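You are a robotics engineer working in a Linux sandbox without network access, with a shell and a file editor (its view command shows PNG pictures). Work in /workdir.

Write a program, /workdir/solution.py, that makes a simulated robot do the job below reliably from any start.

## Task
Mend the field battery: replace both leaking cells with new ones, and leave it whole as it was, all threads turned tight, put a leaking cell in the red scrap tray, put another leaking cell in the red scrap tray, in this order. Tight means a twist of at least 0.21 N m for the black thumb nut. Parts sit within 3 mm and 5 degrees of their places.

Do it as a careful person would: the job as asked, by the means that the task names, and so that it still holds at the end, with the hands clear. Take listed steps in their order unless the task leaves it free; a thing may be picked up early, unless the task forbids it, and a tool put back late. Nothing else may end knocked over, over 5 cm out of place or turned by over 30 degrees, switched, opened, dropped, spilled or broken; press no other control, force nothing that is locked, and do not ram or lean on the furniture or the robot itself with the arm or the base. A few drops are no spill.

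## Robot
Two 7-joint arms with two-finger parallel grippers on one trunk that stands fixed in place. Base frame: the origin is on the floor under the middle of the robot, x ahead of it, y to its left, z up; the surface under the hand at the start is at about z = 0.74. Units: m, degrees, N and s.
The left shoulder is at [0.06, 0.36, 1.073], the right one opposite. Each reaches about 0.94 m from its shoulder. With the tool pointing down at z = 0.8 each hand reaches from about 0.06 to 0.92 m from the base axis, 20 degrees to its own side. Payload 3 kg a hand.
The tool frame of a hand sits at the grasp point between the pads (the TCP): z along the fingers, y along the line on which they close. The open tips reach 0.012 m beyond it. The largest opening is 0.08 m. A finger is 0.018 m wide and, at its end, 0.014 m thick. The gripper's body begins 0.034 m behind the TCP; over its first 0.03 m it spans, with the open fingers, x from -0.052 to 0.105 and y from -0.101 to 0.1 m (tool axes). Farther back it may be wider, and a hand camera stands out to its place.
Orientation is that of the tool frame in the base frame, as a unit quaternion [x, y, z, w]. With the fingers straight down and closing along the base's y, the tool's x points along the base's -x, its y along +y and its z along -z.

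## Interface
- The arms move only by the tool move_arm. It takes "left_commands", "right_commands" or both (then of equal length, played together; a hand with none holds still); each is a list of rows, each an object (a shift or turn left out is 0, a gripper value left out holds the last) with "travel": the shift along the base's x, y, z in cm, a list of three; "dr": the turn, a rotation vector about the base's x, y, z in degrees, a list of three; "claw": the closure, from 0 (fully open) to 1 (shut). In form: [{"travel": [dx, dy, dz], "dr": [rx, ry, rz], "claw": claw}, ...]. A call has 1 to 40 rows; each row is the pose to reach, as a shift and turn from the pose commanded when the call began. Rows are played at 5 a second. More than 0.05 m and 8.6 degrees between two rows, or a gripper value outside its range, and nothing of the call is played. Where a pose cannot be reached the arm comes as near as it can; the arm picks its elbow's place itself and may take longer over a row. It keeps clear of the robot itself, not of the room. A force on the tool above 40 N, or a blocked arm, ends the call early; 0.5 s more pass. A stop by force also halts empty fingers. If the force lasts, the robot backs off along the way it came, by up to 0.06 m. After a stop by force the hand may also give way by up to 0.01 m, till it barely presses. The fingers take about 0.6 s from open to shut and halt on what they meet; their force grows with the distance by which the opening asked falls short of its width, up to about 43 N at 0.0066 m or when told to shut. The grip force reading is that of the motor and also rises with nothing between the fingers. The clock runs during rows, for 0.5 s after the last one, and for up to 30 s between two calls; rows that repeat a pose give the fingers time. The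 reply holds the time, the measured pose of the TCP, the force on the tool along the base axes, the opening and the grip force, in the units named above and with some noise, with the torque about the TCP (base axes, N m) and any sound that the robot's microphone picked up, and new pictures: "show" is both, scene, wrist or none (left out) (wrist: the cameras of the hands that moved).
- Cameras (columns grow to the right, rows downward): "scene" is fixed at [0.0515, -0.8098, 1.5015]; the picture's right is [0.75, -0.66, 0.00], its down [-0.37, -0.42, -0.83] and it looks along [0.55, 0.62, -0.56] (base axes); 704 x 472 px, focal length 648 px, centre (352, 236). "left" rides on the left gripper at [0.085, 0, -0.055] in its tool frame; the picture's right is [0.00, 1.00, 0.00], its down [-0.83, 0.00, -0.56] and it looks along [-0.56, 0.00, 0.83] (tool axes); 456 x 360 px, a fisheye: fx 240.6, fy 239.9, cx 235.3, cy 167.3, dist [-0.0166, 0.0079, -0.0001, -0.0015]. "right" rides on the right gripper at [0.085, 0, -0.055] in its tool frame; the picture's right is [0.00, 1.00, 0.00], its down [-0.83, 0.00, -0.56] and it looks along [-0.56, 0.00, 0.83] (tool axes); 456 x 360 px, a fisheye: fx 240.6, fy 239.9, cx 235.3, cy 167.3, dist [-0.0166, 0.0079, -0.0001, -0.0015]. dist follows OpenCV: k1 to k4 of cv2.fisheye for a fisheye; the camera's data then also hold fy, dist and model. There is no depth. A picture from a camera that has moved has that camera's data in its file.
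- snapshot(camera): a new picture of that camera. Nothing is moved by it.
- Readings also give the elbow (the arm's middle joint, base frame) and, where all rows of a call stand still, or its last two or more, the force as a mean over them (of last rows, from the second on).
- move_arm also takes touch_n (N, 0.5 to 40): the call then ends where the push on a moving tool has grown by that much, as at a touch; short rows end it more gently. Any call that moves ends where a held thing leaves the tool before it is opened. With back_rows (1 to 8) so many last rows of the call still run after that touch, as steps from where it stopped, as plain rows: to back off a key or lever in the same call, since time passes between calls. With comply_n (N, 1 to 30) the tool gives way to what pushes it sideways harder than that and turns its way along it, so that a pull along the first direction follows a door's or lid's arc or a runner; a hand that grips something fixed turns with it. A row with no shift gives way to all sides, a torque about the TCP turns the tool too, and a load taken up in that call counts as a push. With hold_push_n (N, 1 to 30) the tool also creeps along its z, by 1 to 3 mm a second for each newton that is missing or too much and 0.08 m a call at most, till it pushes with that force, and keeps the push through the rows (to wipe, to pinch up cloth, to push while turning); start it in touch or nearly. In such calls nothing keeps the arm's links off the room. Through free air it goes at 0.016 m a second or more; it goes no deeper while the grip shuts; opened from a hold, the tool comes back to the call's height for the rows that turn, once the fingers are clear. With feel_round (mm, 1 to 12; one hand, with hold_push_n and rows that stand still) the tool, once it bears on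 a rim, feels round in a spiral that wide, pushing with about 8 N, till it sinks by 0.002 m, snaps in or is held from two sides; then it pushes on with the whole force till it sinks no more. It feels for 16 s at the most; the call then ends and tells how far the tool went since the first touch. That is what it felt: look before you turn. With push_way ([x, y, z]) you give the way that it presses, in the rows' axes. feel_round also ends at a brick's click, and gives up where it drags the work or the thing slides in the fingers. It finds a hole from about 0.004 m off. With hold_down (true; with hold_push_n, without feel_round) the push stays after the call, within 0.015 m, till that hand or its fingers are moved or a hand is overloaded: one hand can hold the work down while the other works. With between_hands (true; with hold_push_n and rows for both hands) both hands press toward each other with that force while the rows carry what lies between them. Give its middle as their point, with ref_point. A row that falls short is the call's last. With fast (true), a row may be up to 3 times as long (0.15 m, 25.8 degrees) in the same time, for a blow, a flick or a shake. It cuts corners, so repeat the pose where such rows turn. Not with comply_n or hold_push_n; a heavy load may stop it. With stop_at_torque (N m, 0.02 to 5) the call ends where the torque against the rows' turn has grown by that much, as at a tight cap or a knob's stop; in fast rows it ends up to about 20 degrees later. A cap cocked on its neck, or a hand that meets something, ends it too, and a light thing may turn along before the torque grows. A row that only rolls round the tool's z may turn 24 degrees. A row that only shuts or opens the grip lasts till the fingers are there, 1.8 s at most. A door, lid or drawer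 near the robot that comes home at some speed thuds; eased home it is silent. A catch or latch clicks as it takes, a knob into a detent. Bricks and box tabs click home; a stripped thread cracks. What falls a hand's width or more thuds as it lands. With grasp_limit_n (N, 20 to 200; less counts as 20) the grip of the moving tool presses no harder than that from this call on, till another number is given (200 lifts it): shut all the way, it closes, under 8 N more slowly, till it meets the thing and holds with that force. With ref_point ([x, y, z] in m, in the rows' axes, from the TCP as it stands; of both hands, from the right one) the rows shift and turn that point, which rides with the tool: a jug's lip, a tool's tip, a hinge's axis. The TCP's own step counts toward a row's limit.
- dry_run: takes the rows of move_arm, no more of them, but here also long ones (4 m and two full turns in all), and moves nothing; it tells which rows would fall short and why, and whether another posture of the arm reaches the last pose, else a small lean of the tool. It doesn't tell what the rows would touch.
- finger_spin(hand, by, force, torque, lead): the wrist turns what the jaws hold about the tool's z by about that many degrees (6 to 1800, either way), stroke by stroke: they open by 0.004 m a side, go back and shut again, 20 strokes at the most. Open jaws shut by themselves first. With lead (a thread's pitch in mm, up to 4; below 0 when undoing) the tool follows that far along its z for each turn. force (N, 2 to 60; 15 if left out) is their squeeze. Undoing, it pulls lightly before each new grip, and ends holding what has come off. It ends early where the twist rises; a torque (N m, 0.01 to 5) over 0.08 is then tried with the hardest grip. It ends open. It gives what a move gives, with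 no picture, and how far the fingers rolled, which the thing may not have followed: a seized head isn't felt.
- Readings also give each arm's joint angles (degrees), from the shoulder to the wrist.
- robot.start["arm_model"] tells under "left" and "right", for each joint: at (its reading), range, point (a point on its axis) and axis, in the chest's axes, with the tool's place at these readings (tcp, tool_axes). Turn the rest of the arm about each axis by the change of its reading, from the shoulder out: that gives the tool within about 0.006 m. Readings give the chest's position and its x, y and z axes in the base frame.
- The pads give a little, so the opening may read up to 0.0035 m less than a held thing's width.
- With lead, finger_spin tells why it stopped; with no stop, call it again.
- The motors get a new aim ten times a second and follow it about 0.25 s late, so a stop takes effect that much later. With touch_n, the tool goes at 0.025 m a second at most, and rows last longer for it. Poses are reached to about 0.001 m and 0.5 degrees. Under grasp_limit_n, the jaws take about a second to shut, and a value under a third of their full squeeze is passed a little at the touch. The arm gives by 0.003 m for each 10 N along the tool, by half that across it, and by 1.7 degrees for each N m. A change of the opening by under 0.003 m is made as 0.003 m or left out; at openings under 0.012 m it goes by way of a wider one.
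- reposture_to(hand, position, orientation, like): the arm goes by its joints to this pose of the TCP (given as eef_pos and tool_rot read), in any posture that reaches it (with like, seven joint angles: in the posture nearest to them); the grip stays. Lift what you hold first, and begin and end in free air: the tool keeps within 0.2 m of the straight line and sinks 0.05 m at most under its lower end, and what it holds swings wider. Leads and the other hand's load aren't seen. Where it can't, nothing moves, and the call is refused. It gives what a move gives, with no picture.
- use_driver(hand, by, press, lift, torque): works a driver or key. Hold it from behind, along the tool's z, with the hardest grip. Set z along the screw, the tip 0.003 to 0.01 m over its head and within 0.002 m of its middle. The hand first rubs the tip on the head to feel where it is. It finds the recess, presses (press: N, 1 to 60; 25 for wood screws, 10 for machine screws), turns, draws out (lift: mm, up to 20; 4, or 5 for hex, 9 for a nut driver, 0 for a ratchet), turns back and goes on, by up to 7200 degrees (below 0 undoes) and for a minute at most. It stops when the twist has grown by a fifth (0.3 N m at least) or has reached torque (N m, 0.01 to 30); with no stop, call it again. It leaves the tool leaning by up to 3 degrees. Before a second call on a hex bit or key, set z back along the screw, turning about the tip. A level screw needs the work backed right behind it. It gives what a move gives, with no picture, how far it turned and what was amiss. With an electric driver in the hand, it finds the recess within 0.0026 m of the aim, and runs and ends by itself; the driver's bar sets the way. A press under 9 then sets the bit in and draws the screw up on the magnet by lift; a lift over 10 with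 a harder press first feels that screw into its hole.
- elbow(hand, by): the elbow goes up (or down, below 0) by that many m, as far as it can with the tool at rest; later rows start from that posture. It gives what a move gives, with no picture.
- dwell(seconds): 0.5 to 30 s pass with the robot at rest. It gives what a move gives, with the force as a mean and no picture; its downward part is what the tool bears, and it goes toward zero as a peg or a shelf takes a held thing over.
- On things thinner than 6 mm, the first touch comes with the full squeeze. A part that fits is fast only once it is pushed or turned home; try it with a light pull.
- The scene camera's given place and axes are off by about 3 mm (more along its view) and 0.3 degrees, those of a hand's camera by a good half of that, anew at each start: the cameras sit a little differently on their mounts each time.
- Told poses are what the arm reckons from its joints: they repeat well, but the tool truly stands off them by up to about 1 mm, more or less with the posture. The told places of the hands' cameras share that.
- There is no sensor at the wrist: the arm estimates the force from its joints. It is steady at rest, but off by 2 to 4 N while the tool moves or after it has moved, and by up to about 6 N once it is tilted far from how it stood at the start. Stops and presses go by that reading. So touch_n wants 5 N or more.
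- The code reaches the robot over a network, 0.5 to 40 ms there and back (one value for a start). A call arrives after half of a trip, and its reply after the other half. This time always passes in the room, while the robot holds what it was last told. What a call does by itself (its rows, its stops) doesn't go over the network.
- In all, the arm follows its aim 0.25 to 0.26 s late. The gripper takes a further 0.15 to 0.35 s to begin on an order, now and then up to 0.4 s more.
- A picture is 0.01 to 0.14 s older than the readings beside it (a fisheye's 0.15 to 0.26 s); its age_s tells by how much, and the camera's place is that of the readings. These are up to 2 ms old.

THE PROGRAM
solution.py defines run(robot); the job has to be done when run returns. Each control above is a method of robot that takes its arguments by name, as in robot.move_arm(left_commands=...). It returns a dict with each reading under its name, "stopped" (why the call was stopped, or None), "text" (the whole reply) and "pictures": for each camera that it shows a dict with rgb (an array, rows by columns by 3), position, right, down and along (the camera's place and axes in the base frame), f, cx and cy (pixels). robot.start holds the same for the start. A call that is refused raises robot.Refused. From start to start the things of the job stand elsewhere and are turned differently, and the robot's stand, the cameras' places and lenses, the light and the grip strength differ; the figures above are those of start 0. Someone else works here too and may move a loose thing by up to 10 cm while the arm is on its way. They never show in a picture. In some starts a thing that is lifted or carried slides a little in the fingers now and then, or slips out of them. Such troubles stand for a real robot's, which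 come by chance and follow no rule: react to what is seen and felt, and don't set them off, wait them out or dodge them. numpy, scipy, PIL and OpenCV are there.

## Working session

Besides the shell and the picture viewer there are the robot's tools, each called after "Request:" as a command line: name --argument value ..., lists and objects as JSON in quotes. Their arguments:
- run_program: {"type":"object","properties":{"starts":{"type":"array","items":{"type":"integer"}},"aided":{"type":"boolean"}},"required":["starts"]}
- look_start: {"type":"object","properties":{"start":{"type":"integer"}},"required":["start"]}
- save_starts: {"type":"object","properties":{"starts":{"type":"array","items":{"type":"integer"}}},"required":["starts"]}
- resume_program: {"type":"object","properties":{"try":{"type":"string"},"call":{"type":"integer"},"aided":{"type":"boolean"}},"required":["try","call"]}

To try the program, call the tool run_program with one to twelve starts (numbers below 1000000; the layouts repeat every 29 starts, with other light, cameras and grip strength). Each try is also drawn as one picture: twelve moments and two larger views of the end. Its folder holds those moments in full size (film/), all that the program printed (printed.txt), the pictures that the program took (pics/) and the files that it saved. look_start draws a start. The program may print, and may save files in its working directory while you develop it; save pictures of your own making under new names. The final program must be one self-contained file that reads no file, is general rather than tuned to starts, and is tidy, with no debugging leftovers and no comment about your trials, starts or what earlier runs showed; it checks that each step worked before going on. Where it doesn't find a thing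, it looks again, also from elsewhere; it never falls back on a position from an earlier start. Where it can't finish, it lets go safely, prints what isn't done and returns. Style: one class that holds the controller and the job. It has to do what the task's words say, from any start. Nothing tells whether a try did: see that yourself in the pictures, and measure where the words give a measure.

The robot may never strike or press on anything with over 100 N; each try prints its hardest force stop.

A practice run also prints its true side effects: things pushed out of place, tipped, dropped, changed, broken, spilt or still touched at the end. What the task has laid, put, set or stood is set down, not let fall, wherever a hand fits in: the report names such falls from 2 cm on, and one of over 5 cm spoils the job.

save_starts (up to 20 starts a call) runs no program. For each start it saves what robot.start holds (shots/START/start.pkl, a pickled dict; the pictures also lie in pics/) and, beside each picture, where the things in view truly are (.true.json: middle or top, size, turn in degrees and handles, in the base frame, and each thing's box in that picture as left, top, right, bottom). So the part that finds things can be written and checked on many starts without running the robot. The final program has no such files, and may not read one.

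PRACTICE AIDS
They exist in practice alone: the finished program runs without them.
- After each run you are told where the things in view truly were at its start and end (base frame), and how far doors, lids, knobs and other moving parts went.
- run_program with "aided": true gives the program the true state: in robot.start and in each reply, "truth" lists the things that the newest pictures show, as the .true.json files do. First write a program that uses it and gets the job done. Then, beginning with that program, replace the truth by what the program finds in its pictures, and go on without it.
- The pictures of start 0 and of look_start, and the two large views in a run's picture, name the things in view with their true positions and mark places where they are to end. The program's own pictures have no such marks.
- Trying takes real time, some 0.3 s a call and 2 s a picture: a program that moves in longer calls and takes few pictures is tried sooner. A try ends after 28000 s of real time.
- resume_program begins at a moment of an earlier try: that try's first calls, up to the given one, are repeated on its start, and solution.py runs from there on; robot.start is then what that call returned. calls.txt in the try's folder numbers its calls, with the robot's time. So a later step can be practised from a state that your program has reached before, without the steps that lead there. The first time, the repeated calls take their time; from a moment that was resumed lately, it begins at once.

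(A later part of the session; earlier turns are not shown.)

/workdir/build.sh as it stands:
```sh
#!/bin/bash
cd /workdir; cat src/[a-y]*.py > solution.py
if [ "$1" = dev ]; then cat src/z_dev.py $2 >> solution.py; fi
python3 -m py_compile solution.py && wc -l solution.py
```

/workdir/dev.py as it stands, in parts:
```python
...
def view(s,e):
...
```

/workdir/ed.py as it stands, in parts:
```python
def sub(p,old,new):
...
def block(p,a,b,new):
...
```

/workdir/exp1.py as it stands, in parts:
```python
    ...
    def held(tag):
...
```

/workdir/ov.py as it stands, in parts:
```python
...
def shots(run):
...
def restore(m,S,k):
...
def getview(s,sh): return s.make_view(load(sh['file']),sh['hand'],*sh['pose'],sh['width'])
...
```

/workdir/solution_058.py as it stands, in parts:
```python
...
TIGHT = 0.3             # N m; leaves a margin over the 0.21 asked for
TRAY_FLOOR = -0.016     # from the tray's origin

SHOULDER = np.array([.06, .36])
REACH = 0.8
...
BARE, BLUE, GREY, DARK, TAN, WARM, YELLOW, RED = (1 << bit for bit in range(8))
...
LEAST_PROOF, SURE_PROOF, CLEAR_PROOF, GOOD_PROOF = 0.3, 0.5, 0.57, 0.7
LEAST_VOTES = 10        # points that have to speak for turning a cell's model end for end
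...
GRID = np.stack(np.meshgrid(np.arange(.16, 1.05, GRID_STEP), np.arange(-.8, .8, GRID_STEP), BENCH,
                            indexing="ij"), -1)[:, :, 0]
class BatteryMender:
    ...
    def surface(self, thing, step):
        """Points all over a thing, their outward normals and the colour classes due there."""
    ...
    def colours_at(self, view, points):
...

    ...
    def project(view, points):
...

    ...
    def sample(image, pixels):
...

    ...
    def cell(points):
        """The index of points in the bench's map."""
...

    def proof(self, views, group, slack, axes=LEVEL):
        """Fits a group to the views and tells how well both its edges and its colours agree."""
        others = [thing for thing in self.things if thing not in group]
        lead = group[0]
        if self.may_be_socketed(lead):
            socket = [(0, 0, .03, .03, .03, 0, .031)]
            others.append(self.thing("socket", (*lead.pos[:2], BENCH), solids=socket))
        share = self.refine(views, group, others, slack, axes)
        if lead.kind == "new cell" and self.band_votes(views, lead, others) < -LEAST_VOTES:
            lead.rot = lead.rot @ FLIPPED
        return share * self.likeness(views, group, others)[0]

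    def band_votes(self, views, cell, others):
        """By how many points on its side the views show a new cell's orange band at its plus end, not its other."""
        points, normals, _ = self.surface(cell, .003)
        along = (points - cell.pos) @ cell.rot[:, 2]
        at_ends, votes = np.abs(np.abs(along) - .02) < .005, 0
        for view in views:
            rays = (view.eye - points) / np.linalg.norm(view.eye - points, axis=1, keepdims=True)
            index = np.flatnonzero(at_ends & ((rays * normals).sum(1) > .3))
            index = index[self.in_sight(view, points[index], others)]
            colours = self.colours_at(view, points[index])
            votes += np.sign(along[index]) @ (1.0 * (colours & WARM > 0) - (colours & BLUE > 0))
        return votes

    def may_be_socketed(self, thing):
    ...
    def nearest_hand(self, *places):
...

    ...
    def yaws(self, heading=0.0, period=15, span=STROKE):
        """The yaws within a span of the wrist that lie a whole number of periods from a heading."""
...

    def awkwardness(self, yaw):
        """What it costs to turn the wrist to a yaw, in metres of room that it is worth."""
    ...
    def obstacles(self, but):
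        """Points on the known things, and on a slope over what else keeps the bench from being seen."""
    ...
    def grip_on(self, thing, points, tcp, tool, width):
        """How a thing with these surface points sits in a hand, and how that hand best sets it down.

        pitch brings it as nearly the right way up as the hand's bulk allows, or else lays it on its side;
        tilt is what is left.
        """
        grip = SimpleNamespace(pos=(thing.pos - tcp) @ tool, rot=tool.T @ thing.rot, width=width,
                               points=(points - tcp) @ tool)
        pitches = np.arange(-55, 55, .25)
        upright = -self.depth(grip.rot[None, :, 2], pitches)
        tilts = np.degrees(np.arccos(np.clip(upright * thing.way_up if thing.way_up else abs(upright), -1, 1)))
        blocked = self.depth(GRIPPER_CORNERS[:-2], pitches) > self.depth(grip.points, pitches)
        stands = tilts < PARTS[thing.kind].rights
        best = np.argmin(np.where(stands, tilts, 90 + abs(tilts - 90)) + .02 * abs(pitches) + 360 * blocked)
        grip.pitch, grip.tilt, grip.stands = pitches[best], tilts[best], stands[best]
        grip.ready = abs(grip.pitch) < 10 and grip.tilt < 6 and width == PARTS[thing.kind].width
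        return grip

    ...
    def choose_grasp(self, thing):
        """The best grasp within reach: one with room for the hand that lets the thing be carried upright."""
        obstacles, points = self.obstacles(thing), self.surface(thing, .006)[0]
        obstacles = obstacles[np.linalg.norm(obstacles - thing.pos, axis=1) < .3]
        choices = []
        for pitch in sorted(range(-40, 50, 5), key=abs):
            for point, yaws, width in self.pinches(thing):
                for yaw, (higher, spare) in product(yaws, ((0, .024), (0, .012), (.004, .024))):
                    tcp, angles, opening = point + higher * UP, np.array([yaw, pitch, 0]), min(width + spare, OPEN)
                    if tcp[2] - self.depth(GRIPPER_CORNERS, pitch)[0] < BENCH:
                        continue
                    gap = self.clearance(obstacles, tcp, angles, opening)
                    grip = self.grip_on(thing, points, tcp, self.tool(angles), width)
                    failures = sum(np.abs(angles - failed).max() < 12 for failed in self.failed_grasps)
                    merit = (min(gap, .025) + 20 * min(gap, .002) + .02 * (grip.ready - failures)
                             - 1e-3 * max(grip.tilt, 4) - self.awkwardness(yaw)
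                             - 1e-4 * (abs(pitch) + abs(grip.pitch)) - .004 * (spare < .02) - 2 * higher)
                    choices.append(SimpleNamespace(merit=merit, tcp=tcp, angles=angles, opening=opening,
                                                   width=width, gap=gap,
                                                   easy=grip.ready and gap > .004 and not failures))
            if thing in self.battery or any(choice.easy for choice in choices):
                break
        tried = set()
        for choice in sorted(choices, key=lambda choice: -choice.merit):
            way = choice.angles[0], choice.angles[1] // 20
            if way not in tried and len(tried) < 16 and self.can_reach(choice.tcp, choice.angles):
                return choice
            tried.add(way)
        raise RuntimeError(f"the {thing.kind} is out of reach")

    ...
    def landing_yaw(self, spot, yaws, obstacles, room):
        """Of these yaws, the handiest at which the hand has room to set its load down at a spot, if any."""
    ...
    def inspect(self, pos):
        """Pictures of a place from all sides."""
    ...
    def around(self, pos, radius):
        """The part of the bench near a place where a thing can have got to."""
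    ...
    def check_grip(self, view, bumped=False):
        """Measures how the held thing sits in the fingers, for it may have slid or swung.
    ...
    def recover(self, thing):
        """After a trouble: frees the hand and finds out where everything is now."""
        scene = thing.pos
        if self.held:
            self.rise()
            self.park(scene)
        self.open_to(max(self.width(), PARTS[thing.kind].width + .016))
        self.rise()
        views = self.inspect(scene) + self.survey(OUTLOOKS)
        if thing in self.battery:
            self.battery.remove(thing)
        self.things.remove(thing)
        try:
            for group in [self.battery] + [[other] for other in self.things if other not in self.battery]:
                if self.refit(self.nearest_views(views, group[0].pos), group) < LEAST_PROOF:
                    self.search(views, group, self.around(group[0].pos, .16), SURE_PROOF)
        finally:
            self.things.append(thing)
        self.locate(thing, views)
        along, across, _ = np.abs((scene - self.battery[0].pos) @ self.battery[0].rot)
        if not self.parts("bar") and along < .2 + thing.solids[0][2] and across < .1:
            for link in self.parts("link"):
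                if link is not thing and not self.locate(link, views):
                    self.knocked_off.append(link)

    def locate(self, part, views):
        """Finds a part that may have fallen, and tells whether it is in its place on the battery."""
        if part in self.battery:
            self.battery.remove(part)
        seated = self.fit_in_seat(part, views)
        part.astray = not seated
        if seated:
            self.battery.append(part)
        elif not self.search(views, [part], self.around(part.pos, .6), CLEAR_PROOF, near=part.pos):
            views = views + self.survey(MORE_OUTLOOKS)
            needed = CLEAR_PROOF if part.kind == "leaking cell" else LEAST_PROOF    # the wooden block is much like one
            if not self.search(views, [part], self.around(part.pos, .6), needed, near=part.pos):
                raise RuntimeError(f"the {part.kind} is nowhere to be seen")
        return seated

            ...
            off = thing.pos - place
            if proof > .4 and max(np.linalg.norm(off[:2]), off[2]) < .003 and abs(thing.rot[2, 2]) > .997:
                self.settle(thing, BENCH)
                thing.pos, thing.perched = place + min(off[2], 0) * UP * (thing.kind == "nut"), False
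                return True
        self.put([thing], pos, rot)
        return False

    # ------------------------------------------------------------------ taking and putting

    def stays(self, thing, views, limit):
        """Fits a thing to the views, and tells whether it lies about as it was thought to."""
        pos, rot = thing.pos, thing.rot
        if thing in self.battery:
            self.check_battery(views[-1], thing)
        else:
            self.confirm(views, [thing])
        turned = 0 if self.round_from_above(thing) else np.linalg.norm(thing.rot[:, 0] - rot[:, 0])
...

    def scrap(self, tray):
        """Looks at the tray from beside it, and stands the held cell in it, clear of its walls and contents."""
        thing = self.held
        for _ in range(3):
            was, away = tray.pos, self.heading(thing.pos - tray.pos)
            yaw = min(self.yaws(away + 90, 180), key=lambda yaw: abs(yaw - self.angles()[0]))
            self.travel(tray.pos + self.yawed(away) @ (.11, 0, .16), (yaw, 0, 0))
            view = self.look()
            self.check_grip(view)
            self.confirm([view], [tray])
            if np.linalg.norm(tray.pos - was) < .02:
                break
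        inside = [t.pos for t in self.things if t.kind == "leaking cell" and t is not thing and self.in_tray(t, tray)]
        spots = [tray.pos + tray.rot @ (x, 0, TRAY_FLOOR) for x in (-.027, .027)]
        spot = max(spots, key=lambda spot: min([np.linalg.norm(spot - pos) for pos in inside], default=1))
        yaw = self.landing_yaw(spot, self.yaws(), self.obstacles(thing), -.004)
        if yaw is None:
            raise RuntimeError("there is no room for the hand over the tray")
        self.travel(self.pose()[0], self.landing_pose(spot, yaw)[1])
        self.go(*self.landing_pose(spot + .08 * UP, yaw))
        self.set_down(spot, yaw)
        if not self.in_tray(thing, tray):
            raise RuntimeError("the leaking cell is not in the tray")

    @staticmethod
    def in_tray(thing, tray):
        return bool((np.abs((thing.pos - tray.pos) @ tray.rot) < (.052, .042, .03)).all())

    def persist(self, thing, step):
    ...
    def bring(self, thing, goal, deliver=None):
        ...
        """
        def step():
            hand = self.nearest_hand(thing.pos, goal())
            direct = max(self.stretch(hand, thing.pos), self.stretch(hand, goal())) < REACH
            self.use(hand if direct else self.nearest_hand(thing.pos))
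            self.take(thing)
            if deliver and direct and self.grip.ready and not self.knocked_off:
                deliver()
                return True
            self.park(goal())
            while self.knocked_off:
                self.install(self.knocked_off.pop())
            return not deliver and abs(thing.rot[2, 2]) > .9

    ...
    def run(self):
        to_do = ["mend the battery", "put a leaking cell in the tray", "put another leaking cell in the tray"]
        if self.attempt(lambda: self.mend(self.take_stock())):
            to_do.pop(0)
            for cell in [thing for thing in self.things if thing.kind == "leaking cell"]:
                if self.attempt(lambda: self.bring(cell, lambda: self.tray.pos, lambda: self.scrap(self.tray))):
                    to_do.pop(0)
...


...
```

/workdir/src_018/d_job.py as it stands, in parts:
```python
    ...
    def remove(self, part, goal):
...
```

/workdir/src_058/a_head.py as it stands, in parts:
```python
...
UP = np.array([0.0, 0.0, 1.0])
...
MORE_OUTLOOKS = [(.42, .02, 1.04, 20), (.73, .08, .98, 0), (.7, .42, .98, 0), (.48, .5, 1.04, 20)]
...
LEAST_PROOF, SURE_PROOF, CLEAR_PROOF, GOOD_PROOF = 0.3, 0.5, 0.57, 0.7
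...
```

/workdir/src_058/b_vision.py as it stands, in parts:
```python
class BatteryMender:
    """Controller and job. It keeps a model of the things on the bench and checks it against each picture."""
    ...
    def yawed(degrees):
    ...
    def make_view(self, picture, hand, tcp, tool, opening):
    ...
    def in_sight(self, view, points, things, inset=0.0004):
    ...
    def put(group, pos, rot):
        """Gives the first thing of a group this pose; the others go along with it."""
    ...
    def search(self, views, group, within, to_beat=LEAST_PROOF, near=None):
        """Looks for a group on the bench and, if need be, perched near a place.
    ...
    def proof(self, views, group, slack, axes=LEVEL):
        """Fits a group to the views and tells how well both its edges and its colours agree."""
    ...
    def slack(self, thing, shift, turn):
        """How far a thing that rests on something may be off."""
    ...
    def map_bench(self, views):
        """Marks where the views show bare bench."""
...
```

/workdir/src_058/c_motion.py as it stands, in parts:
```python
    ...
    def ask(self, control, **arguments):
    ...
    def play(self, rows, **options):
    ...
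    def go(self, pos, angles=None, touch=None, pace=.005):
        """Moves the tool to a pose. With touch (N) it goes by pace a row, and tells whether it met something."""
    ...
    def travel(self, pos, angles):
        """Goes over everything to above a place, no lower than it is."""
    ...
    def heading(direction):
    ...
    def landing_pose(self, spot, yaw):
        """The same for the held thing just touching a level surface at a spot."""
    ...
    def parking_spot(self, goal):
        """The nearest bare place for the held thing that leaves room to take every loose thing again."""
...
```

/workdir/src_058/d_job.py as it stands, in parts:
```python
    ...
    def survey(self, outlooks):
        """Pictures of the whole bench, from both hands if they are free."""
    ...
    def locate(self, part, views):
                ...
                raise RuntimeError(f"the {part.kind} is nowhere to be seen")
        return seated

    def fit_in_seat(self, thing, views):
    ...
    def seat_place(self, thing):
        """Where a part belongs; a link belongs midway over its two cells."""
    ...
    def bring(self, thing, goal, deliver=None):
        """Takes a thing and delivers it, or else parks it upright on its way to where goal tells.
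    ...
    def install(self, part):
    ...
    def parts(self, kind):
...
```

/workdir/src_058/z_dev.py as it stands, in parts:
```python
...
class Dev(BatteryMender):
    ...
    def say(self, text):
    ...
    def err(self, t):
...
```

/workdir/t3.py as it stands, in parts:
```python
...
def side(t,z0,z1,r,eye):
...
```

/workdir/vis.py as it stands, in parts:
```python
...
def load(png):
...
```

```bash
cd /workdir; cmp solution.py solution_058.py && echo plain; python3 - <<'E'
import json,numpy as np,glob,re
for k in (685,691,696):
    a=np.array(json.load(open(f'runs/062_start118/pics/{k}_left.json'))['along']); print(k,'camera from down',round(np.degrees(np.arccos(-a[2])),1))
E
sed -n '60,140p' src/z_dev.py; ls runs/*/log.txt | awk -F/ '{print substr($2,1,3)}' | uniq -c | tail -22 | tr '\n' ' '; for f in runs/04[89]_*/log.txt runs/05[0-5]_*/log.txt runs/057*/log.txt; do echo $f; tail -1 $f | cut -c1-260; done
```

```text
plain
685 camera from down 5.6
691 camera from down 80.8
696 camera from down 81.0
        if not self.quiet:
            t = group[0]
            self.say(f"  fit {t.kind} {p:.2f} at {np.round(t.pos, 4).tolist()} h{self.heading(t.rot[:, 0]):.1f} up {t.rot[2, 2]:.1f} moved {np.round((t.pos - was) * 1000, 1).tolist()} {self.err(t)}")
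        return p

    def search(self, views, group, *a, **k):
        self.quiet += 1; t0 = time.process_time()
        ok = super().search(views, group, *a, **k)
        t = group[0]; was = t.pos, t.rot
        p = self.proof(self.nearest_views(views, t.pos), group, np.zeros(6)); self.put(group, *was)
        self.quiet -= 1
        self.say(f"search {t.kind} {ok} {p:.2f} {'PERCHED ' * t.perched}{np.round(t.pos, 4).tolist()} up {t.rot[2, 2]:.2f} {self.err(t)} {time.process_time() - t0:.1f}s")
        return ok

    def fit_in_seat(self, thing, views):
        r = super().fit_in_seat(thing, views)
        self.say(f"seated {thing.kind} {r} {self.err(thing)}")
        return r

    def check_grip(self, view):
        self.quiet += 1
        p = super().check_grip(view)
        self.quiet -= 1
        self.say(f"  grip {self.held.kind} {p:.2f} {np.round(self.grip.pos * 1000, 1).tolist()} pitch {self.grip.pitch:.1f} tilt {self.grip.tilt:.1f} {self.err(self.held)}")
        return p

    def choose_grasp(self, thing):
        t0 = time.process_time(); g = super().choose_grasp(thing)
        self.say(f"  grasp {np.round((g.tcp - thing.pos) * 1000).tolist()} {np.round(g.angles).tolist()} w{g.width} o{g.opening:.3f} gap {g.gap:.3f} easy {g.easy} merit {g.merit:.3f} {time.process_time() - t0:.1f}s")
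        return g

    def run(self):
        try:
            super().run()
        except Exception:
            self.say(traceback.format_exc()); raise
        finally:
            pickle.dump([{**s, "things": [vars(t) for t in s["things"]]} for s in self.shots], open("shots.pkl", "wb"))
            np.save("bare.npy", self.bare)
            print("t", self.state["t"], "cpu", round(time.process_time()))


def _traced(name):
    def method(self, *a, **k):
        self.say(f"{name} {' '.join(getattr(x, 'kind', '') for x in a)} {self.held.kind if self.held else ''} [{self.hand}] t{self.state['t']}")
        try:
            return getattr(BatteryMender, name)(self, *a, **k)
        except RuntimeError as e:
            self.say(f"!! {name}: {e}"); raise
        except Exception:
            self.say(traceback.format_exc()); raise
    return method


for _name in ("take", "park", "seat", "scrap", "tighten", "unscrew", "recover", "calibrate", "run_down", "read_cells", "drag", "shove", "mend", "take_stock"):
    if hasattr(BatteryMender, _name): setattr(Dev, _name, _traced(_name))


def run(robot):
    Dev(robot).run()
      1 029       1 030       1 031       1 032       1 033       1 034       1 035       6 036       1 037       1 038       1 039       1 040       8 041      12 043       6 045       1 053       1 054       1 055       1 057       1 059       1 060       1 061 runs/04[89]_*/log.txt
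runs/053_start87/log.txt
105 [0.535 0.244] (array([0.537, 0.211, 0.757]), 90) [-0.7, 0.5, 0.7] None -> [(0.756, 90), (0.756, 90)] [0.535 0.213 0.756]
runs/054_start87/log.txt
1 [0.458 0.236] (array([0.471, 0.21 , 0.77 ]), 180) [1.5, -0.3, 0.8] None -> [(0.77, 180), (0.77, 180)] [0.471 0.21  0.77 ]
runs/055_start87/log.txt
3 [0.46  0.203] (array([0.462, 0.201, 0.771]), 176) [0.7, 0.3, 0.4] stopped in row 9 (left hand): the force on the tool changed by as much as was asked; the commanded pose now lies on the row's line, as far along as the tool got -> [(0.763, 180), (0.749, 180)]
runs/057_start87/log.txt
44 [0.469 0.241] (array([0.468, 0.244, 0.773]), 12) [0.7, 0.3, 2.4] stopped in row 15 (left hand): the force on the tool changed by as much as was asked; the commanded pose now lies on the row's line, as far along as the tool got -> [(0.77, 0), (0.77, 0)] [0.4tail: cannot open 'runs/04[89]_*/log.txt' for reading: No such file or directory
```

```bash
cd /workdir && cat x_lost.py; cat x_drop.py; cat ed.py; grep -h -A1 -B1 "grip" runs/059_*/log.txt | tail -12 | cut -c1-220
```

```text
class Lost(Dev):
    def mend(self, spares):
        leaking = self.parts("leaking cell")
        for part in self.parts("nut") + self.parts("bar") + [l for l in self.parts("link") if abs(l.seat) < .01]:
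            self.bring(part, lambda: self.seat_place(part))
        for cell in leaking:
            self.bring(cell, lambda: self.tray.pos)
        spot = np.array([self.battery[0].pos[0] + .08, self.battery[0].pos[1] + .62, BENCH])
        def drop():
            self.travel((.2, .55, .92), (0, 0, 0))
            self.open_to(.06)
        def far():
            self.travel(*self.landing_pose(spot, 0))
            self.set_down(spot, 0)
        places = [(cell.pos, cell.rot) for cell in leaking]
        self.bring(leaking[1], lambda: self.tray.pos, far)
        self.bring(leaking[0], lambda: self.tray.pos, drop)
        for cell, (pos, rot) in zip(leaking, places):
            cell.pos, cell.rot, cell.astray = pos, rot, False
        self.say("search ---- harness done")


def run(robot):
    Lost(robot).run()


class Dropper(Dev):
    """Practice only: lets go at random while carrying, to exercise the recovery."""
    MEAN = {"nut": 25, "bar": 10, "link": 8, "new cell": 14, "leaking cell": 40}
    KINDS = ("nut", "bar", "link", "new cell", "leaking cell")

    def __init__(self, robot):
        super().__init__(robot)
        self.rng = np.random.default_rng(); self.count = {}

    def play(self, rows, **options):
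        t = self.held
        if t and t.kind in self.KINDS and "travel" in rows[0] and len(rows) > 1 and options.get("touch_n") != 6 and self.count.get(id(t), 0) < 3:
            k = int(self.rng.exponential(self.MEAN[t.kind] * (1 if np.linalg.norm((self.pose()[0] - self.battery[0].pos)[:2] * (1, .5)) < .11 else 2.5)) / .25)
            if k < len(rows):
                self.count[id(t)] = self.count.get(id(t), 0) + 1
                rows = [dict(r) for r in rows[:k + 3]]
                rows[k]["claw"] = float(max(0, 1 - (self.grip.width + .005) / OPEN))
                self.state = self.ask("move_arm", **{self.hand + "_commands": rows})
                self.say(f"DROP {t.kind} at {np.round(self.pose()[0] - self.battery[0].pos, 3).tolist()} from battery")
                return super().play([{"claw": 1.0}])
        return super().play(rows, **options)


def run(robot):
    Dropper(robot).run()
def sub(p,old,new):
    s=open(p).read(); assert s.count(old)==1,(p,s.count(old),old); open(p,'w').write(s.replace(old,new))
def block(p,a,b,new):
    s=open(p).read(); i=s.index(a); j=s.index(b,i); open(p,'w').write(s[:i]+new+s[j:])
V='src/b_vision.py'; J='src/d_job.py'; H='src/a_head.py'; M='src/c_motion.py'; Z='src/z_dev.py'
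--
220   look #36
220   grip leaking cell 0.88 [-0.5, 0.1, 22.9] pitch 0.2 tilt 0.1 err [0.8, -1.7, -0.6] tilt 180
221   move l t381.6 23r [0.02, -0.03, -11.12]  {'touch_n': 8} -> [0.4959, 0.1761, 0.8] [-45.2, 0.2, 0.3] F[0.6, -0.4, 1.1] T0.01 w0.033 j7 -27.7 
--
241   look #41
241   grip leaking cell 0.85 [0.2, 0.1, 26.0] pitch 0.0 tilt 0.1 err [-0.4, -2.0, -0.5] tilt 0
242   move l t407.9 23r [0.04, 0.0, -11.15]  {'touch_n': 8} -> [0.544, 0.2878, 0.8051] [-89.8, -0.1, -0.1] F[1.5, 0.4, 1.1] T0.16 w0.0325 j7 -85.3 
--
280   look #49
280   grip leaking cell 0.79 [-0.7, 0.3, 22.6] pitch 0.0 tilt 0.1 err [1.5, -1.3, -0.1] tilt 0
281   move l t464.9 23r [-0.05, 0.13, -11.18]  {'touch_n': 8} -> [0.4957, 0.4334, 0.8019] [-44.9, 0.1, -0.0] F[0.4, -0.7, 0.3] T0.07 w0.0323 j7 -106.4 
```

```bash
cd /workdir && python3 - <<'E'
import glob,re
for f in sorted(glob.glob('runs/0[3-6]*/log.txt')):
    L=open(f).read().split('\n'); g=None; ang=None
    for l in L:
        m=re.search(r'grasp (\[.*?\]) \[(.*?)\] w',l)
        if m: g=(m.group(1),[float(x) for x in m.group(2).split(',')])
        m=re.search(r'-> \[.*?\] \[(.*?)\] F',l)
        if m: ang=[float(x) for x in m.group(1).split(',')]
        m=re.search(r'grip (\w+ cell) ([\d.]+) \[.*?\] pitch ([-\d.]+) tilt ([\d.]+) err (\[.*?\]) tilt (\d+)',l)
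        if m and abs(float(m.group(3)))>10:
            print(f.split('/')[1],m.group(1),'proof',m.group(2),'grasp',g[0],g[1][1],'at pitch',ang[1],'true tilt',m.group(6),'-> pitch',m.group(3),'left',m.group(4))
E
python3 - <<'E'
import glob,cv2,numpy as np
d='/workdir/runs/062_start118/pics/'
ims=[cv2.resize(cv2.imread(d+f'{k}_left.png')[y:y+180,x:x+180],None,fx=2,fy=2,interpolation=cv2.INTER_CUBIC) for k,x,y in ((653,160,80),(678,140,110),(682,140,120),(706,20,0))]
cv2.imwrite('/workdir/v/a.png',np.hstack(ims))
E
```

```text
035_start21 new cell proof 0.84 grasp [14.0, 2.0, 2.0] -15.0 at pitch 69.7 true tilt 173 -> pitch 69.8 left 5.3
036_start28 new cell proof 0.90 grasp [0.0, 0.0, 2.0] -5.0 at pitch 65.3 true tilt 19 -> pitch 65.8 left 19.0
036_start28 new cell proof 0.83 grasp [0.0, 0.0, 2.0] -5.0 at pitch 65.7 true tilt 21 -> pitch 69.8 left 15.0
037_start28 new cell proof 0.91 grasp [0.0, 0.0, 2.0] -5.0 at pitch 53.1 true tilt 32 -> pitch 53.0 left 31.6
037_start28 new cell proof 0.92 grasp [10.0, 10.0, 2.0] -5.0 at pitch 49.8 true tilt 35 -> pitch 50.0 left 34.8
037_start28 new cell proof 0.89 grasp [10.0, 10.0, 2.0] -10.0 at pitch 50.1 true tilt 30 -> pitch 49.8 left 30.2
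037_start28 new cell proof 0.87 grasp [10.0, 10.0, 2.0] 0.0 at pitch 50.2 true tilt 40 -> pitch 50.2 left 39.6
037_start28 new cell proof 0.86 grasp [11.0, 9.0, 2.0] 0.0 at pitch 49.7 true tilt 40 -> pitch 50.0 left 40.1
037_start28 new cell proof 0.88 grasp [11.0, 9.0, 2.0] 5.0 at pitch 50.2 true tilt 45 -> pitch 50.2 left 44.6
037_start28 new cell proof 0.89 grasp [10.0, 10.0, 2.0] -5.0 at pitch 49.9 true tilt 35 -> pitch 50.2 left 34.7
037_start28 new cell proof 0.83 grasp [10.0, 10.0, 2.0] 0.0 at pitch 50.2 true tilt 42 -> pitch 50.2 left 42.1
037_start28 new cell proof 0.89 grasp [10.0, 10.0, 2.0] -10.0 at pitch 49.6 true tilt 30 -> pitch 50.0 left 30.1
037_start28 new cell proof 0.86 grasp [10.0, 10.0, 2.0] 10.0 at pitch 50.2 true tilt 50 -> pitch 50.2 left 50.1
037_start28 new cell proof 0.80 grasp [10.0, 10.0, 2.0] 10.0 at pitch 50.1 true tilt 50 -> pitch 50.5 left 49.8
038_start28 new cell proof 0.67 grasp [0.0, 14.0, 2.0] -30.0 at pitch 54.8 true tilt 5 -> pitch 54.8 left 5.2
039_start21 new cell proof 0.66 grasp [14.0, 2.0, 2.0] -20.0 at pitch 54.8 true tilt 164 -> pitch 54.8 left 10.4
041_start32 new cell proof 0.29 grasp [14.0, -0.0, 2.0] 20.0 at pitch 19.7 true tilt 90 -> pitch 19.8 left 89.9
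041_start32 new cell proof 0.56 grasp [0.0, -14.0, 2.0] -30.0 at pitch 54.2 true tilt 6 -> pitch 54.8 left 5.3
041_start36 new cell proof 0.91 grasp [0.0, 0.0, 2.0] -30.0 at pitch 52.6 true tilt 8 -> pitch 52.5 left 7.8
041_start37 new cell proof 0.23 grasp [-0.0, -1.0, 22.0] 10.0 at pitch 11.0 true tilt 1 -> pitch 11.0 left 0.0
041_start37 new cell proof 0.22 grasp [4.0, 3.0, 21.0] 10.0 at pitch 14.5 true tilt 4 -> pitch 14.5 left 0.0
043_start53 leaking cell proof 0.81 grasp [-3.0, 14.0, 2.0] 40.0 at pitch -31.7 true tilt 161 -> pitch -31.8 left 18.6
043_start53 leaking cell proof 0.75 grasp [-3.0, 14.0, 2.0] 40.0 at pitch -31.8 true tilt 161 -> pitch -32.0 left 18.4
043_start54 leaking cell proof 0.58 grasp [-14.0, -3.0, 2.0] 35.0 at pitch -46.1 true tilt 171 -> pitch -46.0 left 9.3
043_start58 new cell proof 0.73 grasp [0.0, 0.0, 22.0] 45.0 at pitch -33.8 true tilt 79 -> pitch -34.0 left 101.2
043_start58 new cell proof 0.87 grasp [-0.0, -14.0, 2.0] -30.0 at pitch 54.6 true tilt 6 -> pitch 54.8 left 5.3
061_start97 leaking cell proof 0.80 grasp [-14.0, -3.0, 2.0] -30.0 at pitch 54.9 true tilt 5 -> pitch 54.8 left 5.1
061_start97 leaking cell proof 0.58 grasp [12.0, 7.0, 2.0] 40.0 at pitch -46.4 true tilt 4 -> pitch -47.0 left 5.4
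```

View /workdir/v/a.png

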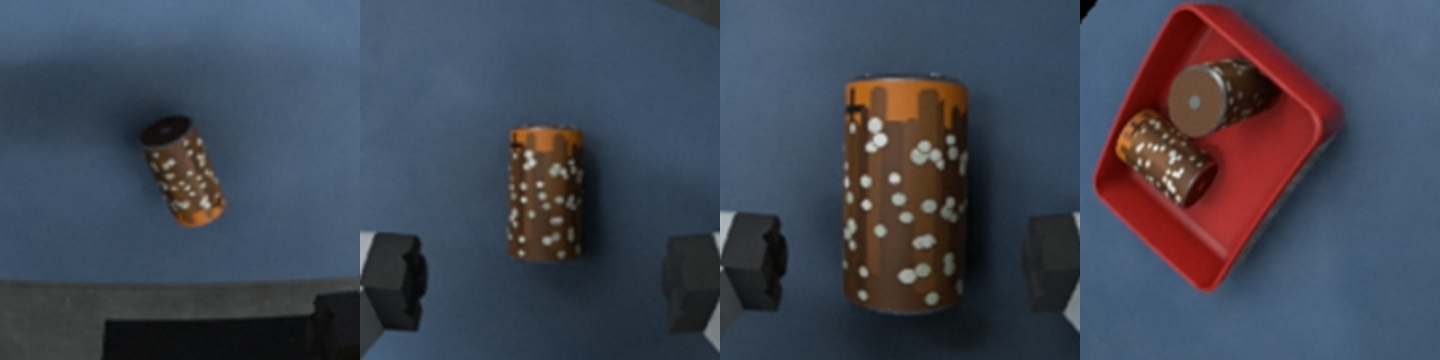

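```bash
cd /workdir
sed -i 's/^LEAN, N, SEED, BOX = .*/LEAN, N, SEED, BOX = 4, 60, 7, ((.45, .54), (.2, .4))/' probe_series.py && cp probe_series.py solution.py
```

```text
(no output)
```

Request:
resume_program --try "047_start87" --call 241 --aided true

```text
start 87: the program ran to its end; ended at 1088 s after 484 calls; force stops 0; side effects: cells leaky1 on the floor; cells leaky0 is still touched; picture: runs/065_start87/film.png
truly, at the start (base frame, m): blue dry cell middle [0.685, 0.015, 0.778], turned -90.0 degrees; blue dry cell middle [0.685, -0.031, 0.778], turned -90.0 degrees; blue dry cell middle [0.593, -0.238, 0.77], turned 37.0 degrees; blue dry cell middle [0.781, -0.253, 0.776], turned -74.0 degrees; blue dry cell middle [0.685, -0.169, 0.778], turned -90.0 degrees; blue dry cell middle [0.685, -0.215, 0.778], turned -90.0 degrees; yellow cell link middle [0.685, -0.008, 0.819], turned -90.0 degrees; yellow cell link middle [0.685, -0.1, 0.819], turned -90.0 degrees; yellow cell link middle [0.685, -0.192, 0.819], turned -90.0 degrees; clamp bar middle [0.685, -0.1, 0.82], turned -90.0 degrees; black thumb nut middle [0.685, 0.06, 0.833], turned -90.0 degrees; black thumb nut middle [0.685, -0.26, 0.833], turned -90.0 degrees; leaking cell middle [0.685, -0.077, 0.778], turned -90.0 degrees; leaking cell middle [0.685, -0.123, 0.778], turned -90.0 degrees; cells scrap top [0.665, 0.204, 0.744], turned -123.0 degrees; cell holder middle [0.685, -0.1, 0.789], turned -90.0 degrees
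truly, at the end (base frame, m): blue dry cell middle [0.685, 0.016, 0.778], turned -90.0 degrees; blue dry cell middle [0.685, -0.03, 0.778], turned -90.0 degrees; blue dry cell middle [0.593, -0.238, 0.77], turned 37.0 degrees; blue dry cell middle [0.781, -0.253, 0.776], turned -74.0 degrees; blue dry cell middle [0.685, -0.168, 0.778], turned -90.0 degrees; blue dry cell middle [0.684, -0.214, 0.778], turned -90.0 degrees; yellow cell link middle [0.685, -0.007, 0.819], turned -90.0 degrees; yellow cell link middle [0.48, -0.368, 0.758], turned -90.0 degrees; yellow cell link middle [0.685, -0.191, 0.819], turned -90.0 degrees; clamp bar middle [0.497, -0.096, 0.746], turned -90.0 degrees; black thumb nut middle [0.577, 0.032, 0.748], turned -102.0 degrees; black thumb nut middle [0.592, -0.338, 0.748], turned -148.0 degrees; leaking cell middle [0.519, 0.35, 0.782], turned -100.0 degrees; cells scrap top [0.665, 0.204, 0.744], turned -123.0 degrees; red scrap tray middle [0.665, 0.204, 0.76], turned -123.0 degrees
start (array([0.543, 0.289, 0.891]), 0) [ 0.08138402 -0.24300579  0.        ]
trials 60 odd stops 0
```

```bash
cd /workdir && ./build.sh && cmp solution.py solution_058.py && echo restored; f=$(ls -d runs/06[5-9]_start87 | tail -1); sed 's/stopped in row.*got//' $f/log.txt | awk 'NR<=4 || NR%10==0' | cut -c1-200; wc -l $f/log.txt
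```

```text
1599 solution.py
restored
0 [0.506 0.379] (array([0.508, 0.381, 0.771]), 4) [1.8, 0.9, 1.7]  -> [(0.77, 0), (0.77, 0)] [0.511 0.381 0.77 ]
1 [0.47 0.26] (array([0.472, 0.261, 0.772]), 4) [1.2, -0.5, 1.6]  -> [(0.77, 0), (0.77, 0)] [0.475 0.264 0.77 ]
2 [0.45  0.364] (array([0.452, 0.364, 0.771]), 4) [1.0, -1.1, 0.5]  -> [(0.77, 0), (0.77, 0)] [0.456 0.365 0.77 ]
3 [0.492 0.261] (array([0.492, 0.26 , 0.771]), 4) [1.0, -0.3, 1.3]  -> [(0.77, 0), (0.77, 0)] [0.488 0.26  0.77 ]
9 [0.533 0.326] (array([0.532, 0.324, 0.771]), 4) [0.8, -0.3, 1.1]  -> [(0.77, 0), (0.77, 0)] [0.533 0.321 0.77 ]
19 [0.484 0.396] (array([0.487, 0.382, 0.771]), 4) [1.0, 0.6, -0.4]  -> [(0.77, 0), (0.77, 0)] [0.488 0.379 0.77 ]
29 [0.484 0.282] (array([0.483, 0.281, 0.772]), 4) [1.2, -0.2, 1.4]  -> [(0.77, 0), (0.77, 0)] [0.481 0.281 0.77 ]
39 [0.462 0.284] (array([0.465, 0.284, 0.772]), 4) [0.8, 1.0, 1.7]  -> [(0.77, 0), (0.77, 0)] [0.466 0.286 0.77 ]
49 [0.489 0.304] (array([0.49 , 0.305, 0.771]), 4) [0.5, 0.0, 1.6]  -> [(0.77, 0), (0.77, 0)] [0.491 0.309 0.77 ]
59 [0.523 0.346] (array([0.523, 0.347, 0.772]), 4) [1.4, 0.7, 2.4]  -> [(0.77, 0), (0.77, 0)] [0.52 0.35 0.77]
60 runs/065_start87/log.txt
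```

```bash
cd /workdir
python3 - <<'E'
from ed import *
sub(V,'''        if lead.kind == "new cell" and self.band_votes(views, lead, others) < -LEAST_VOTES:
''','''        if (lead.kind == "new cell" or self.toppled(lead)) and self.band_votes(views, lead, others) < -LEAST_VOTES:
''')
sub(V,'''views show a new cell's orange band at''','''views show a cell's orange band at''')
sub(V,'''            colours = self.colours_at(view, points[index])
            votes += np.sign(along[index]) @ (1.0 * (colours & WARM > 0) - (colours & BLUE > 0))
        return votes
''','''            if cell.kind == "new cell":
                colours = self.colours_at(view, points[index])
                votes += np.sign(along[index]) @ (1.0 * (colours & WARM > 0) - (colours & BLUE > 0))
            elif len(index):        # the band is told from the brown by its fuller colour
                red, _, blue = self.sample(view.light, self.project(view, points[index])).T
                votes += np.sign(along[index]) @ (red - blue > np.median(red - blue) + .25)
        return votes

    @staticmethod
    def toppled(thing):
        """Whether a thing is a leaking cell that lies on its side."""
        return thing.kind == "leaking cell" and abs(thing.rot[2, 2]) < .8
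''')
sub(M,'''        tilts = np.degrees(np.arccos(np.clip(upright * thing.way_up if thing.way_up else abs(upright), -1, 1)))
''','''        way_up = 1 if self.toppled(thing) else thing.way_up     # a cell stands surer on its flat end
        tilts = np.degrees(np.arccos(np.clip(upright * way_up if way_up else abs(upright), -1, 1)))
''')
sub(M,'''                    merit = (min(gap, .025) + 20 * min(gap, .002) + .02 * (grip.ready - failures)
                             - 1e-3 * max(grip.tilt, 4) - self.awkwardness(yaw)
''','''                    leans_on_plus_end = thing.way_up < 0 and grip.tilt > 1
                    merit = (min(gap, .025) + 20 * min(gap, .002) + .02 * (grip.ready - failures)
                             - 1e-3 * max(grip.tilt, 4) - .01 * leans_on_plus_end - self.awkwardness(yaw)
''')
sub(J,'''            for group in [self.battery] + [[other] for other in self.things if other not in self.battery]:
''','''            loose = [other for other in self.things if other not in self.battery and not self.lies_in_tray(other)]
            for group in [self.battery] + [[other] for other in loose]:
''')
sub(J,'''        elif not self.search(views, [part], self.around(part.pos, .6), CLEAR_PROOF, near=part.pos):
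            views''','''        elif not (self.search(views, [part], self.around(part.pos, .6), CLEAR_PROOF, near=part.pos)
                  or part.kind == "leaking cell" and self.fit_in_tray(part)):
            views''')
sub(J,'''    # ------------------------------------------------------------------ taking and putting
''','''    def fit_in_tray(self, cell):
        """Moves a cell into the tray if pictures from all sides show it there, and tells whether they do."""
        views = self.inspect(self.tray.pos)
        self.things.remove(self.tray)       # its solid would hide what lies in it
        found = self.search(views, [cell], self.in_tray(GRID), SURE_PROOF)
        self.things.append(self.tray)
        return found

    def in_tray(self, points):
        return (np.abs((points - self.tray.pos) @ self.tray.rot) < (.052, .042, .03)).all(-1)

    def lies_in_tray(self, thing):
        return self.toppled(thing) and self.in_tray(thing.pos)

    # ------------------------------------------------------------------ taking and putting
''')
sub(J,'''    def scrap(self, tray):
        """Looks at the tray from beside it, and stands the held cell in it, clear of its walls and contents."""
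        thing = self.held
''','''    def scrap(self):
        """Looks at the tray from beside it, and stands the held cell in it, clear of its walls and contents."""
        thing, tray = self.held, self.tray
''')
block(J,'''        inside = [t.pos for t in self.things''','''        yaw = self.landing_yaw(spot, self.yaws(), self.obstacles(thing), -.004)''',
'''        obstacles = self.obstacles(thing)
        contents = [self.surface(t, .006)[0] for t in self.things if t.kind == "leaking cell" and t is not thing]
        room = cKDTree(np.concatenate(contents)[:, :2])
        spots = [tray.pos + tray.rot @ (x, y, TRAY_FLOOR) for x, y in TRAY_SPOTS]
        spot = max(spots, key=lambda spot: min(room.query(spot[:2])[0], .025))
''')
sub(J,'''self.landing_yaw(spot, self.yaws(), self.obstacles(thing), -.004)''','''self.landing_yaw(spot, self.yaws(), self.obstacles(thing), -.004)''')
sub(J,'''        obstacles = self.obstacles(thing)
        contents = [self.surface(t, .006)[0] for t in self.things if t.kind == "leaking cell" and t is not thing]
        room = cKDTree(np.concatenate(contents)[:, :2])
''','''        other, = (t for t in self.things if t.kind == "leaking cell" and t is not thing)
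        room = cKDTree(self.surface(other, .006)[0][:, :2])
''')
sub(J,'''        if not self.in_tray(thing, tray):
            raise RuntimeError("the leaking cell is not in the tray")

    @staticmethod
    def in_tray(thing, tray):
        return bool((np.abs((thing.pos - tray.pos) @ tray.rot) < (.052, .042, .03)).all())
''','''        if not self.in_tray(thing.pos):
            raise RuntimeError("the leaking cell is not in the tray")
''')
sub(J,'''        def step():
            hand = self.nearest_hand(thing.pos, goal())
''','''        def step():
            if self.lies_in_tray(thing):
                print("A leaking cell has fallen into the tray and is left lying there.")
                return True
            hand = self.nearest_hand(thing.pos, goal())
''')
sub(J,'''lambda: self.scrap(self.tray))):''','''self.scrap)):''')
sub(H,'''TRAY_FLOOR = -0.016     # from the tray's origin
''','''TRAY_FLOOR = -0.016     # from the tray's origin
TRAY_SPOTS = [(-.027, 0), (.027, 0), *product((-.034, .034), (-.024, .024))]    # for a cell, the best first
''')
sub(Z,'''    def check_grip(self, view):
        self.quiet += 1
        p = super().check_grip(view)''','''    def check_grip(self, view, *a, **k):
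        self.quiet += 1
        p = super().check_grip(view, *a, **k)''')
E
cat src/[a-y]*.py > cand.py && python3 -m py_compile cand.py && awk 'length>120' cand.py; diff solution_058.py cand.py | grep -c '^[<>]'; cat t25.py | head -50
```

```text
66
from ov import *
m=module(); run='runs/061_start97'; S=shots(run)
K=[k for k,s in enumerate(S) if 451<s['n']<=495]; print(K,[ (S[k]['n'],S[k]['pose'][0].round(2).tolist()) for k in K])
s,_=restore(m,S,K[-1]); V=[getview(s,S[k]) for k in K]; t=[x for x in s.things if x.kind=='leaking cell' and abs(x.pos[0]-.4955)<.01][0]
p0=t.pos; true=np.array([.666,.622,.7705])
for n in (8,16):
    t.pos=p0; t.rot=m.LEVEL; t.perched=False
    ok=s.search(V[:n],[t],s.around(p0,.6),.1,near=p0); print(n,ok,t.pos.round(3),t.rot[2,2],s.proof(s.nearest_views(V[:n],t.pos),[t],np.zeros(6)))
    t.pos=true; t.rot=m.LEVEL; t.perched=False; print(' at truth',s.proof(s.nearest_views(V[:n],true),[t],s.slack(t,.006,8)), s.around(p0,.6)[s.cell(true)])
    print(' blobs',[b[:2].round(3).tolist() for b in s.blobs(V[:n],m.WARM,.0305,[x for x in s.things if x is not t],s.around(p0,.6))])
t.pos=true
ims=[overlay(s,v,[[t]],z=1) for v in s.nearest_views(V,true)]
sheet(ims,'v/a.png',3)
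```

```bash
cd /workdir && cat > t26.py <<'E'
import json,cv2,glob,numpy as np,importlib,time
from types import SimpleNamespace as NS
m=importlib.import_module('cand')
CAM=np.array([[0,1,0],[-.829,0,-.559],[-.559,0,.829]])
def mk(run):
    s=m.BatteryMender(NS(start={})); s.hand='left'
    def view(k,w=.08):
        f=glob.glob(f'runs/{run}/pics/{k:03d}_*.png')[0]; j=json.load(open(f[:-4]+'.json')); hand=f[:-4].split('_')[-1]
        p={x:np.array(v) if isinstance(v,list) else v for x,v in j.items()}; p['rgb']=cv2.imread(f)[...,::-1].copy()
        tool=np.array([p['right'],p['down'],p['along']]).T@CAM; tcp=p['position']-tool@np.array([.085,0,-.055])
        return s.make_view(p,hand,tcp,tool,w)
    return s,view
s,view=mk('062_start118')
V=[view(k) for k in (665,667,718,720)]; s.map_bench(V)
tray=s.tray=s.thing('tray',(.662,.292,.76),s.yawed(-126)); first=s.thing('leaking cell',(.646,.273,.774),m.FLIPPED); c=s.thing('leaking cell',(.42,.42,.77))
s.things=[tray,first,c]
I=[view(k) for k in (653,656,659,662)]+V[:2]
print('bench',s.search(I,[c],s.around(c.pos,.6),m.CLEAR_PROOF),c.pos.round(3),c.rot[:,2].round(2))
for ks in ((653,656,659,662),(678,),(682,),(685,)):
    W=[view(k,.056) for k in ks]; print(ks,round(s.proof(W,[c],s.slack(c,.004,3)),2),c.rot[:,2].round(2),'votes',s.band_votes(W,c,[]), 'plus end px',s.project(W[0],c.pos+.025*c.rot[:,2]).round())
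def intray(views,tag):
    s.things.remove(tray); c.pos=np.array([.5,.4,.77]); c.rot=m.LEVEL; t=time.time()
    ok=s.search(views,[c],s.in_tray(m.GRID),.05); p=s.proof(views,[c],np.zeros(6)); s.things.append(tray)
    print(tag,ok,round(p,2),c.pos.round(3),c.rot[:,2].round(2),round(time.time()-t,1))
intray([V[0],V[1],view(659),view(662)],'only the standing cell')
tray.pos=np.array([.677,.294,.76]); tray.rot=s.yawed(-137); first.pos=np.array([.647,.267,.774])
intray([view(k) for k in (706,709,712,715,718,720)],'lying in tray')
intray([view(k) for k in (706,718,720)],'lying in tray, 3 views')
E
python3 t26.py
```

```text
bench False [0.42 0.42 0.77] [0. 0. 1.]
(653, 656, 659, 662) 0.19 [0. 0. 1.] votes 47.0 plus end px [261. 173.]
(678,) 0.21 [0. 0. 1.] votes 0 plus end px [221. 230.]
(682,) 0.16 [0. 0. 1.] votes 0 plus end px [209. 268.]
(685,) 0.3 [0. 0. 1.] votes 0 plus end px [201. 304.]
only the standing cell False 0.0 [0.5  0.4  0.77] [0. 0. 1.] 0.1
lying in tray True 0.54 [0.711 0.295 0.756] [ 0.76 -0.65  0.  ] 0.6
lying in tray, 3 views True 0.73 [0.71  0.297 0.756] [ 0.72 -0.69  0.  ] 0.4
```

```bash
cd /workdir && python3 - <<'E'
from ed import *
block(J,'''        elif not (self.search(views, [part], self.around(part.pos, .6), CLEAR_PROOF''','''        return seated
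''','''        elif not self.search(views, [part], self.around(part.pos, .6), CLEAR_PROOF, near=part.pos):
            views, leaks = views + self.survey(MORE_OUTLOOKS), part.kind == "leaking cell"
            needed = CLEAR_PROOF if leaks else LEAST_PROOF      # the wooden block is much like a leaking cell
            if not (self.search(views, [part], self.around(part.pos, .6), needed, near=part.pos)
                    or leaks and self.fit_in_tray(part)):
                raise RuntimeError(f"the {part.kind} is nowhere to be seen")
''')
sub(J,'self.in_tray(GRID), SURE_PROOF)','self.in_tray(GRID))')
E
cat src/[a-y]*.py > cand.py && python3 -m py_compile cand.py && awk 'length>120' cand.py
cat > t27.py <<'E'
from ov import *
import importlib, copy
m=importlib.import_module('cand')
for run in ('043_start53','043_start54','061_start97','059_start97','060_start97'):
    try: S=shots('runs/'+run)
    except Exception as e: print(run,'no shots'); continue
    out=[]
    for k,sh in enumerate(S):
        T=[t for t in sh['truth'] or [] if t['name']=='leaking cell' and 80<t.get('tilt',0)<100]
        if not T: continue
        s,_=restore(m,S,k); v=getview(s,sh)
        for t in T:
            c=s.thing('leaking cell',t['centre']); 
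            if np.linalg.norm(c.pos-v.eye)>.33 or not s.in_sight(v,c.pos[None]+.017*m.UP,[])[0]: continue
            s.things=[c]; best=None
            for h in range(0,180,10):
                s.put([c],np.array(t['centre']),s.yawed(h)@m.ON_SIDE); c.perched=False
                p=s.proof([v],[c],s.slack(c,.004,8))
                if best is None or p>best[0]: best=(p,c.pos,c.rot)
            p,c.pos,c.rot=best
            if p>.5: out.append((k,round(float(np.linalg.norm(c.pos-v.eye)),2),round(s.heading(c.rot[:,2])),int(s.band_votes([v],c,[]))))
    print(run,'(shot, distance, heading of plus end, votes)',out)
E
python3 t27.py 2>&1 | tail; sed -i 's/(.42,.42,.77))/(.37,.42,.7565))/; s/^print(.bench.*/W=[view(678,.056)]; print("bench",s.search(W,[c],np.linalg.norm(m.GRID[...,:2]-(.37,.42),axis=-1)<.1),c.pos.round(3),c.rot[:,2].round(2))/' t26.py; sed -i 's/for ks in ((653,656,659,662),(678,),(682,),(685,))/for ks in ((678,),(682,),(685,))/' t26.py; python3 t26.py | head -4
```

```text
043_start53 (shot, distance, heading of plus end, votes) [(110, 0.18, 103, 30), (111, 0.22, 104, 40), (112, 0.13, 104, 29), (113, 0.11, 91, 22)]
043_start54 (shot, distance, heading of plus end, votes) [(88, 0.2, 11, 51), (89, 0.21, 12, 37), (90, 0.13, 12, 40), (91, 0.1, 11, 37)]
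061_start97 (shot, distance, heading of plus end, votes) [(46, 0.25, -170, 44), (47, 0.24, -168, 48), (48, 0.28, -168, 49), (49, 0.29, -167, 38), (54, 0.17, -169, 26), (55, 0.12, 9, 0), (56, 0.12, 11, 0), (75, 0.22, 35, 54), (76, 0.13, 35, 45), (77, 0.1, 36, 38), (82, 0.22, 34, 55), (83, 0.13, 34, 45), (84, 0.1, 35, 41)]
059_start97 no shots
060_start97 no shots
bench True [0.398 0.426 0.77 ] [ 0.  0. -1.]
(678,) 0.62 [ 0.  0. -1.] votes 0 plus end px [235. 205.]
(682,) 0.18 [ 0.  0. -1.] votes 0 plus end px [240. 213.]
(685,) 0.23 [ 0.  0. -1.] votes 0 plus end px [239. 219.]
```

```bash
cd /workdir && cat > x_topple.py <<'E'


class Topple(Dev):
    """Practice only: topples each leaking cell and the plus-down spare once, and lets one cell fall into the tray."""

    def __init__(self, robot):
        super().__init__(robot)
        self.fell, self.rng, self.scraps = set(), np.random.default_rng(), 0
        self.which = int(self.rng.integers(1, 3))

    def fall(self, spot, yaw, height):
        tcp, angles = self.landing_pose(spot + height * UP, yaw)
        self.travel(tcp, angles + (0, 38, 0))
        self.go(tcp, angles + (0, 38, 0))
        self.say(f"DROP {self.held.kind}")
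        self.state = self.ask("move_arm", **{self.hand + "_commands": [{"claw": .4}, {}, {}]})
        self.play([{"claw": 1.0}])

    def park(self, goal):
        if self.held.kind == "leaking cell" and id(self.held) not in self.fell:
            self.fell.add(id(self.held))
            self.fall(*self.parking_spot(goal), .015)
        super().park(goal)

    def seat(self):
        if self.held.way_up < 0 and id(self.held) not in self.fell:
            self.fell.add(id(self.held))
            self.fall(*self.parking_spot(self.held.pos), .015)
        super().seat()

    def set_down(self, spot, yaw):
        if self.in_tray(spot):
            self.scraps += 1
            if self.scraps == self.which:
                self.fall(spot, self.yaws(self.heading(self.tray.rot[:, 1]), 180, 180)[0], .045)
        super().set_down(spot, yaw)

    def let_go(self):
        t = self.held
        if t and "cell" in t.kind:
            self.truth = self.robot.snapshot(camera=self.hand)["truth"]
            self.say(f"RELEASE {t.kind} pitch {self.angles()[1]:.0f} {self.err(t)}")
        return super().let_go()

    def mend(self, spares):
        leaking = self.parts("leaking cell")
        for part in self.parts("nut") + self.parts("bar") + [l for l in self.parts("link") if abs(l.seat) < .01]:
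            self.bring(part, lambda: self.seat_place(part))
        down = min(leaking, key=lambda cell: cell.rot[2, 2])
        for cell in leaking:
            self.bring(cell, lambda: self.tray.pos)
        spare = min(spares, key=lambda spare: spare.rot[2, 2])
        spare.seat, spare.way_up = down.seat, -1
        self.install(spare)


def run(robot):
    Topple(robot).run()
E
sed -i 's/"park", "seat", "scrap",/"park", "seat", "scrap", "fit_in_tray",/' src/z_dev.py; ./build.sh dev x_topple.py
```

```text
1804 solution.py
```

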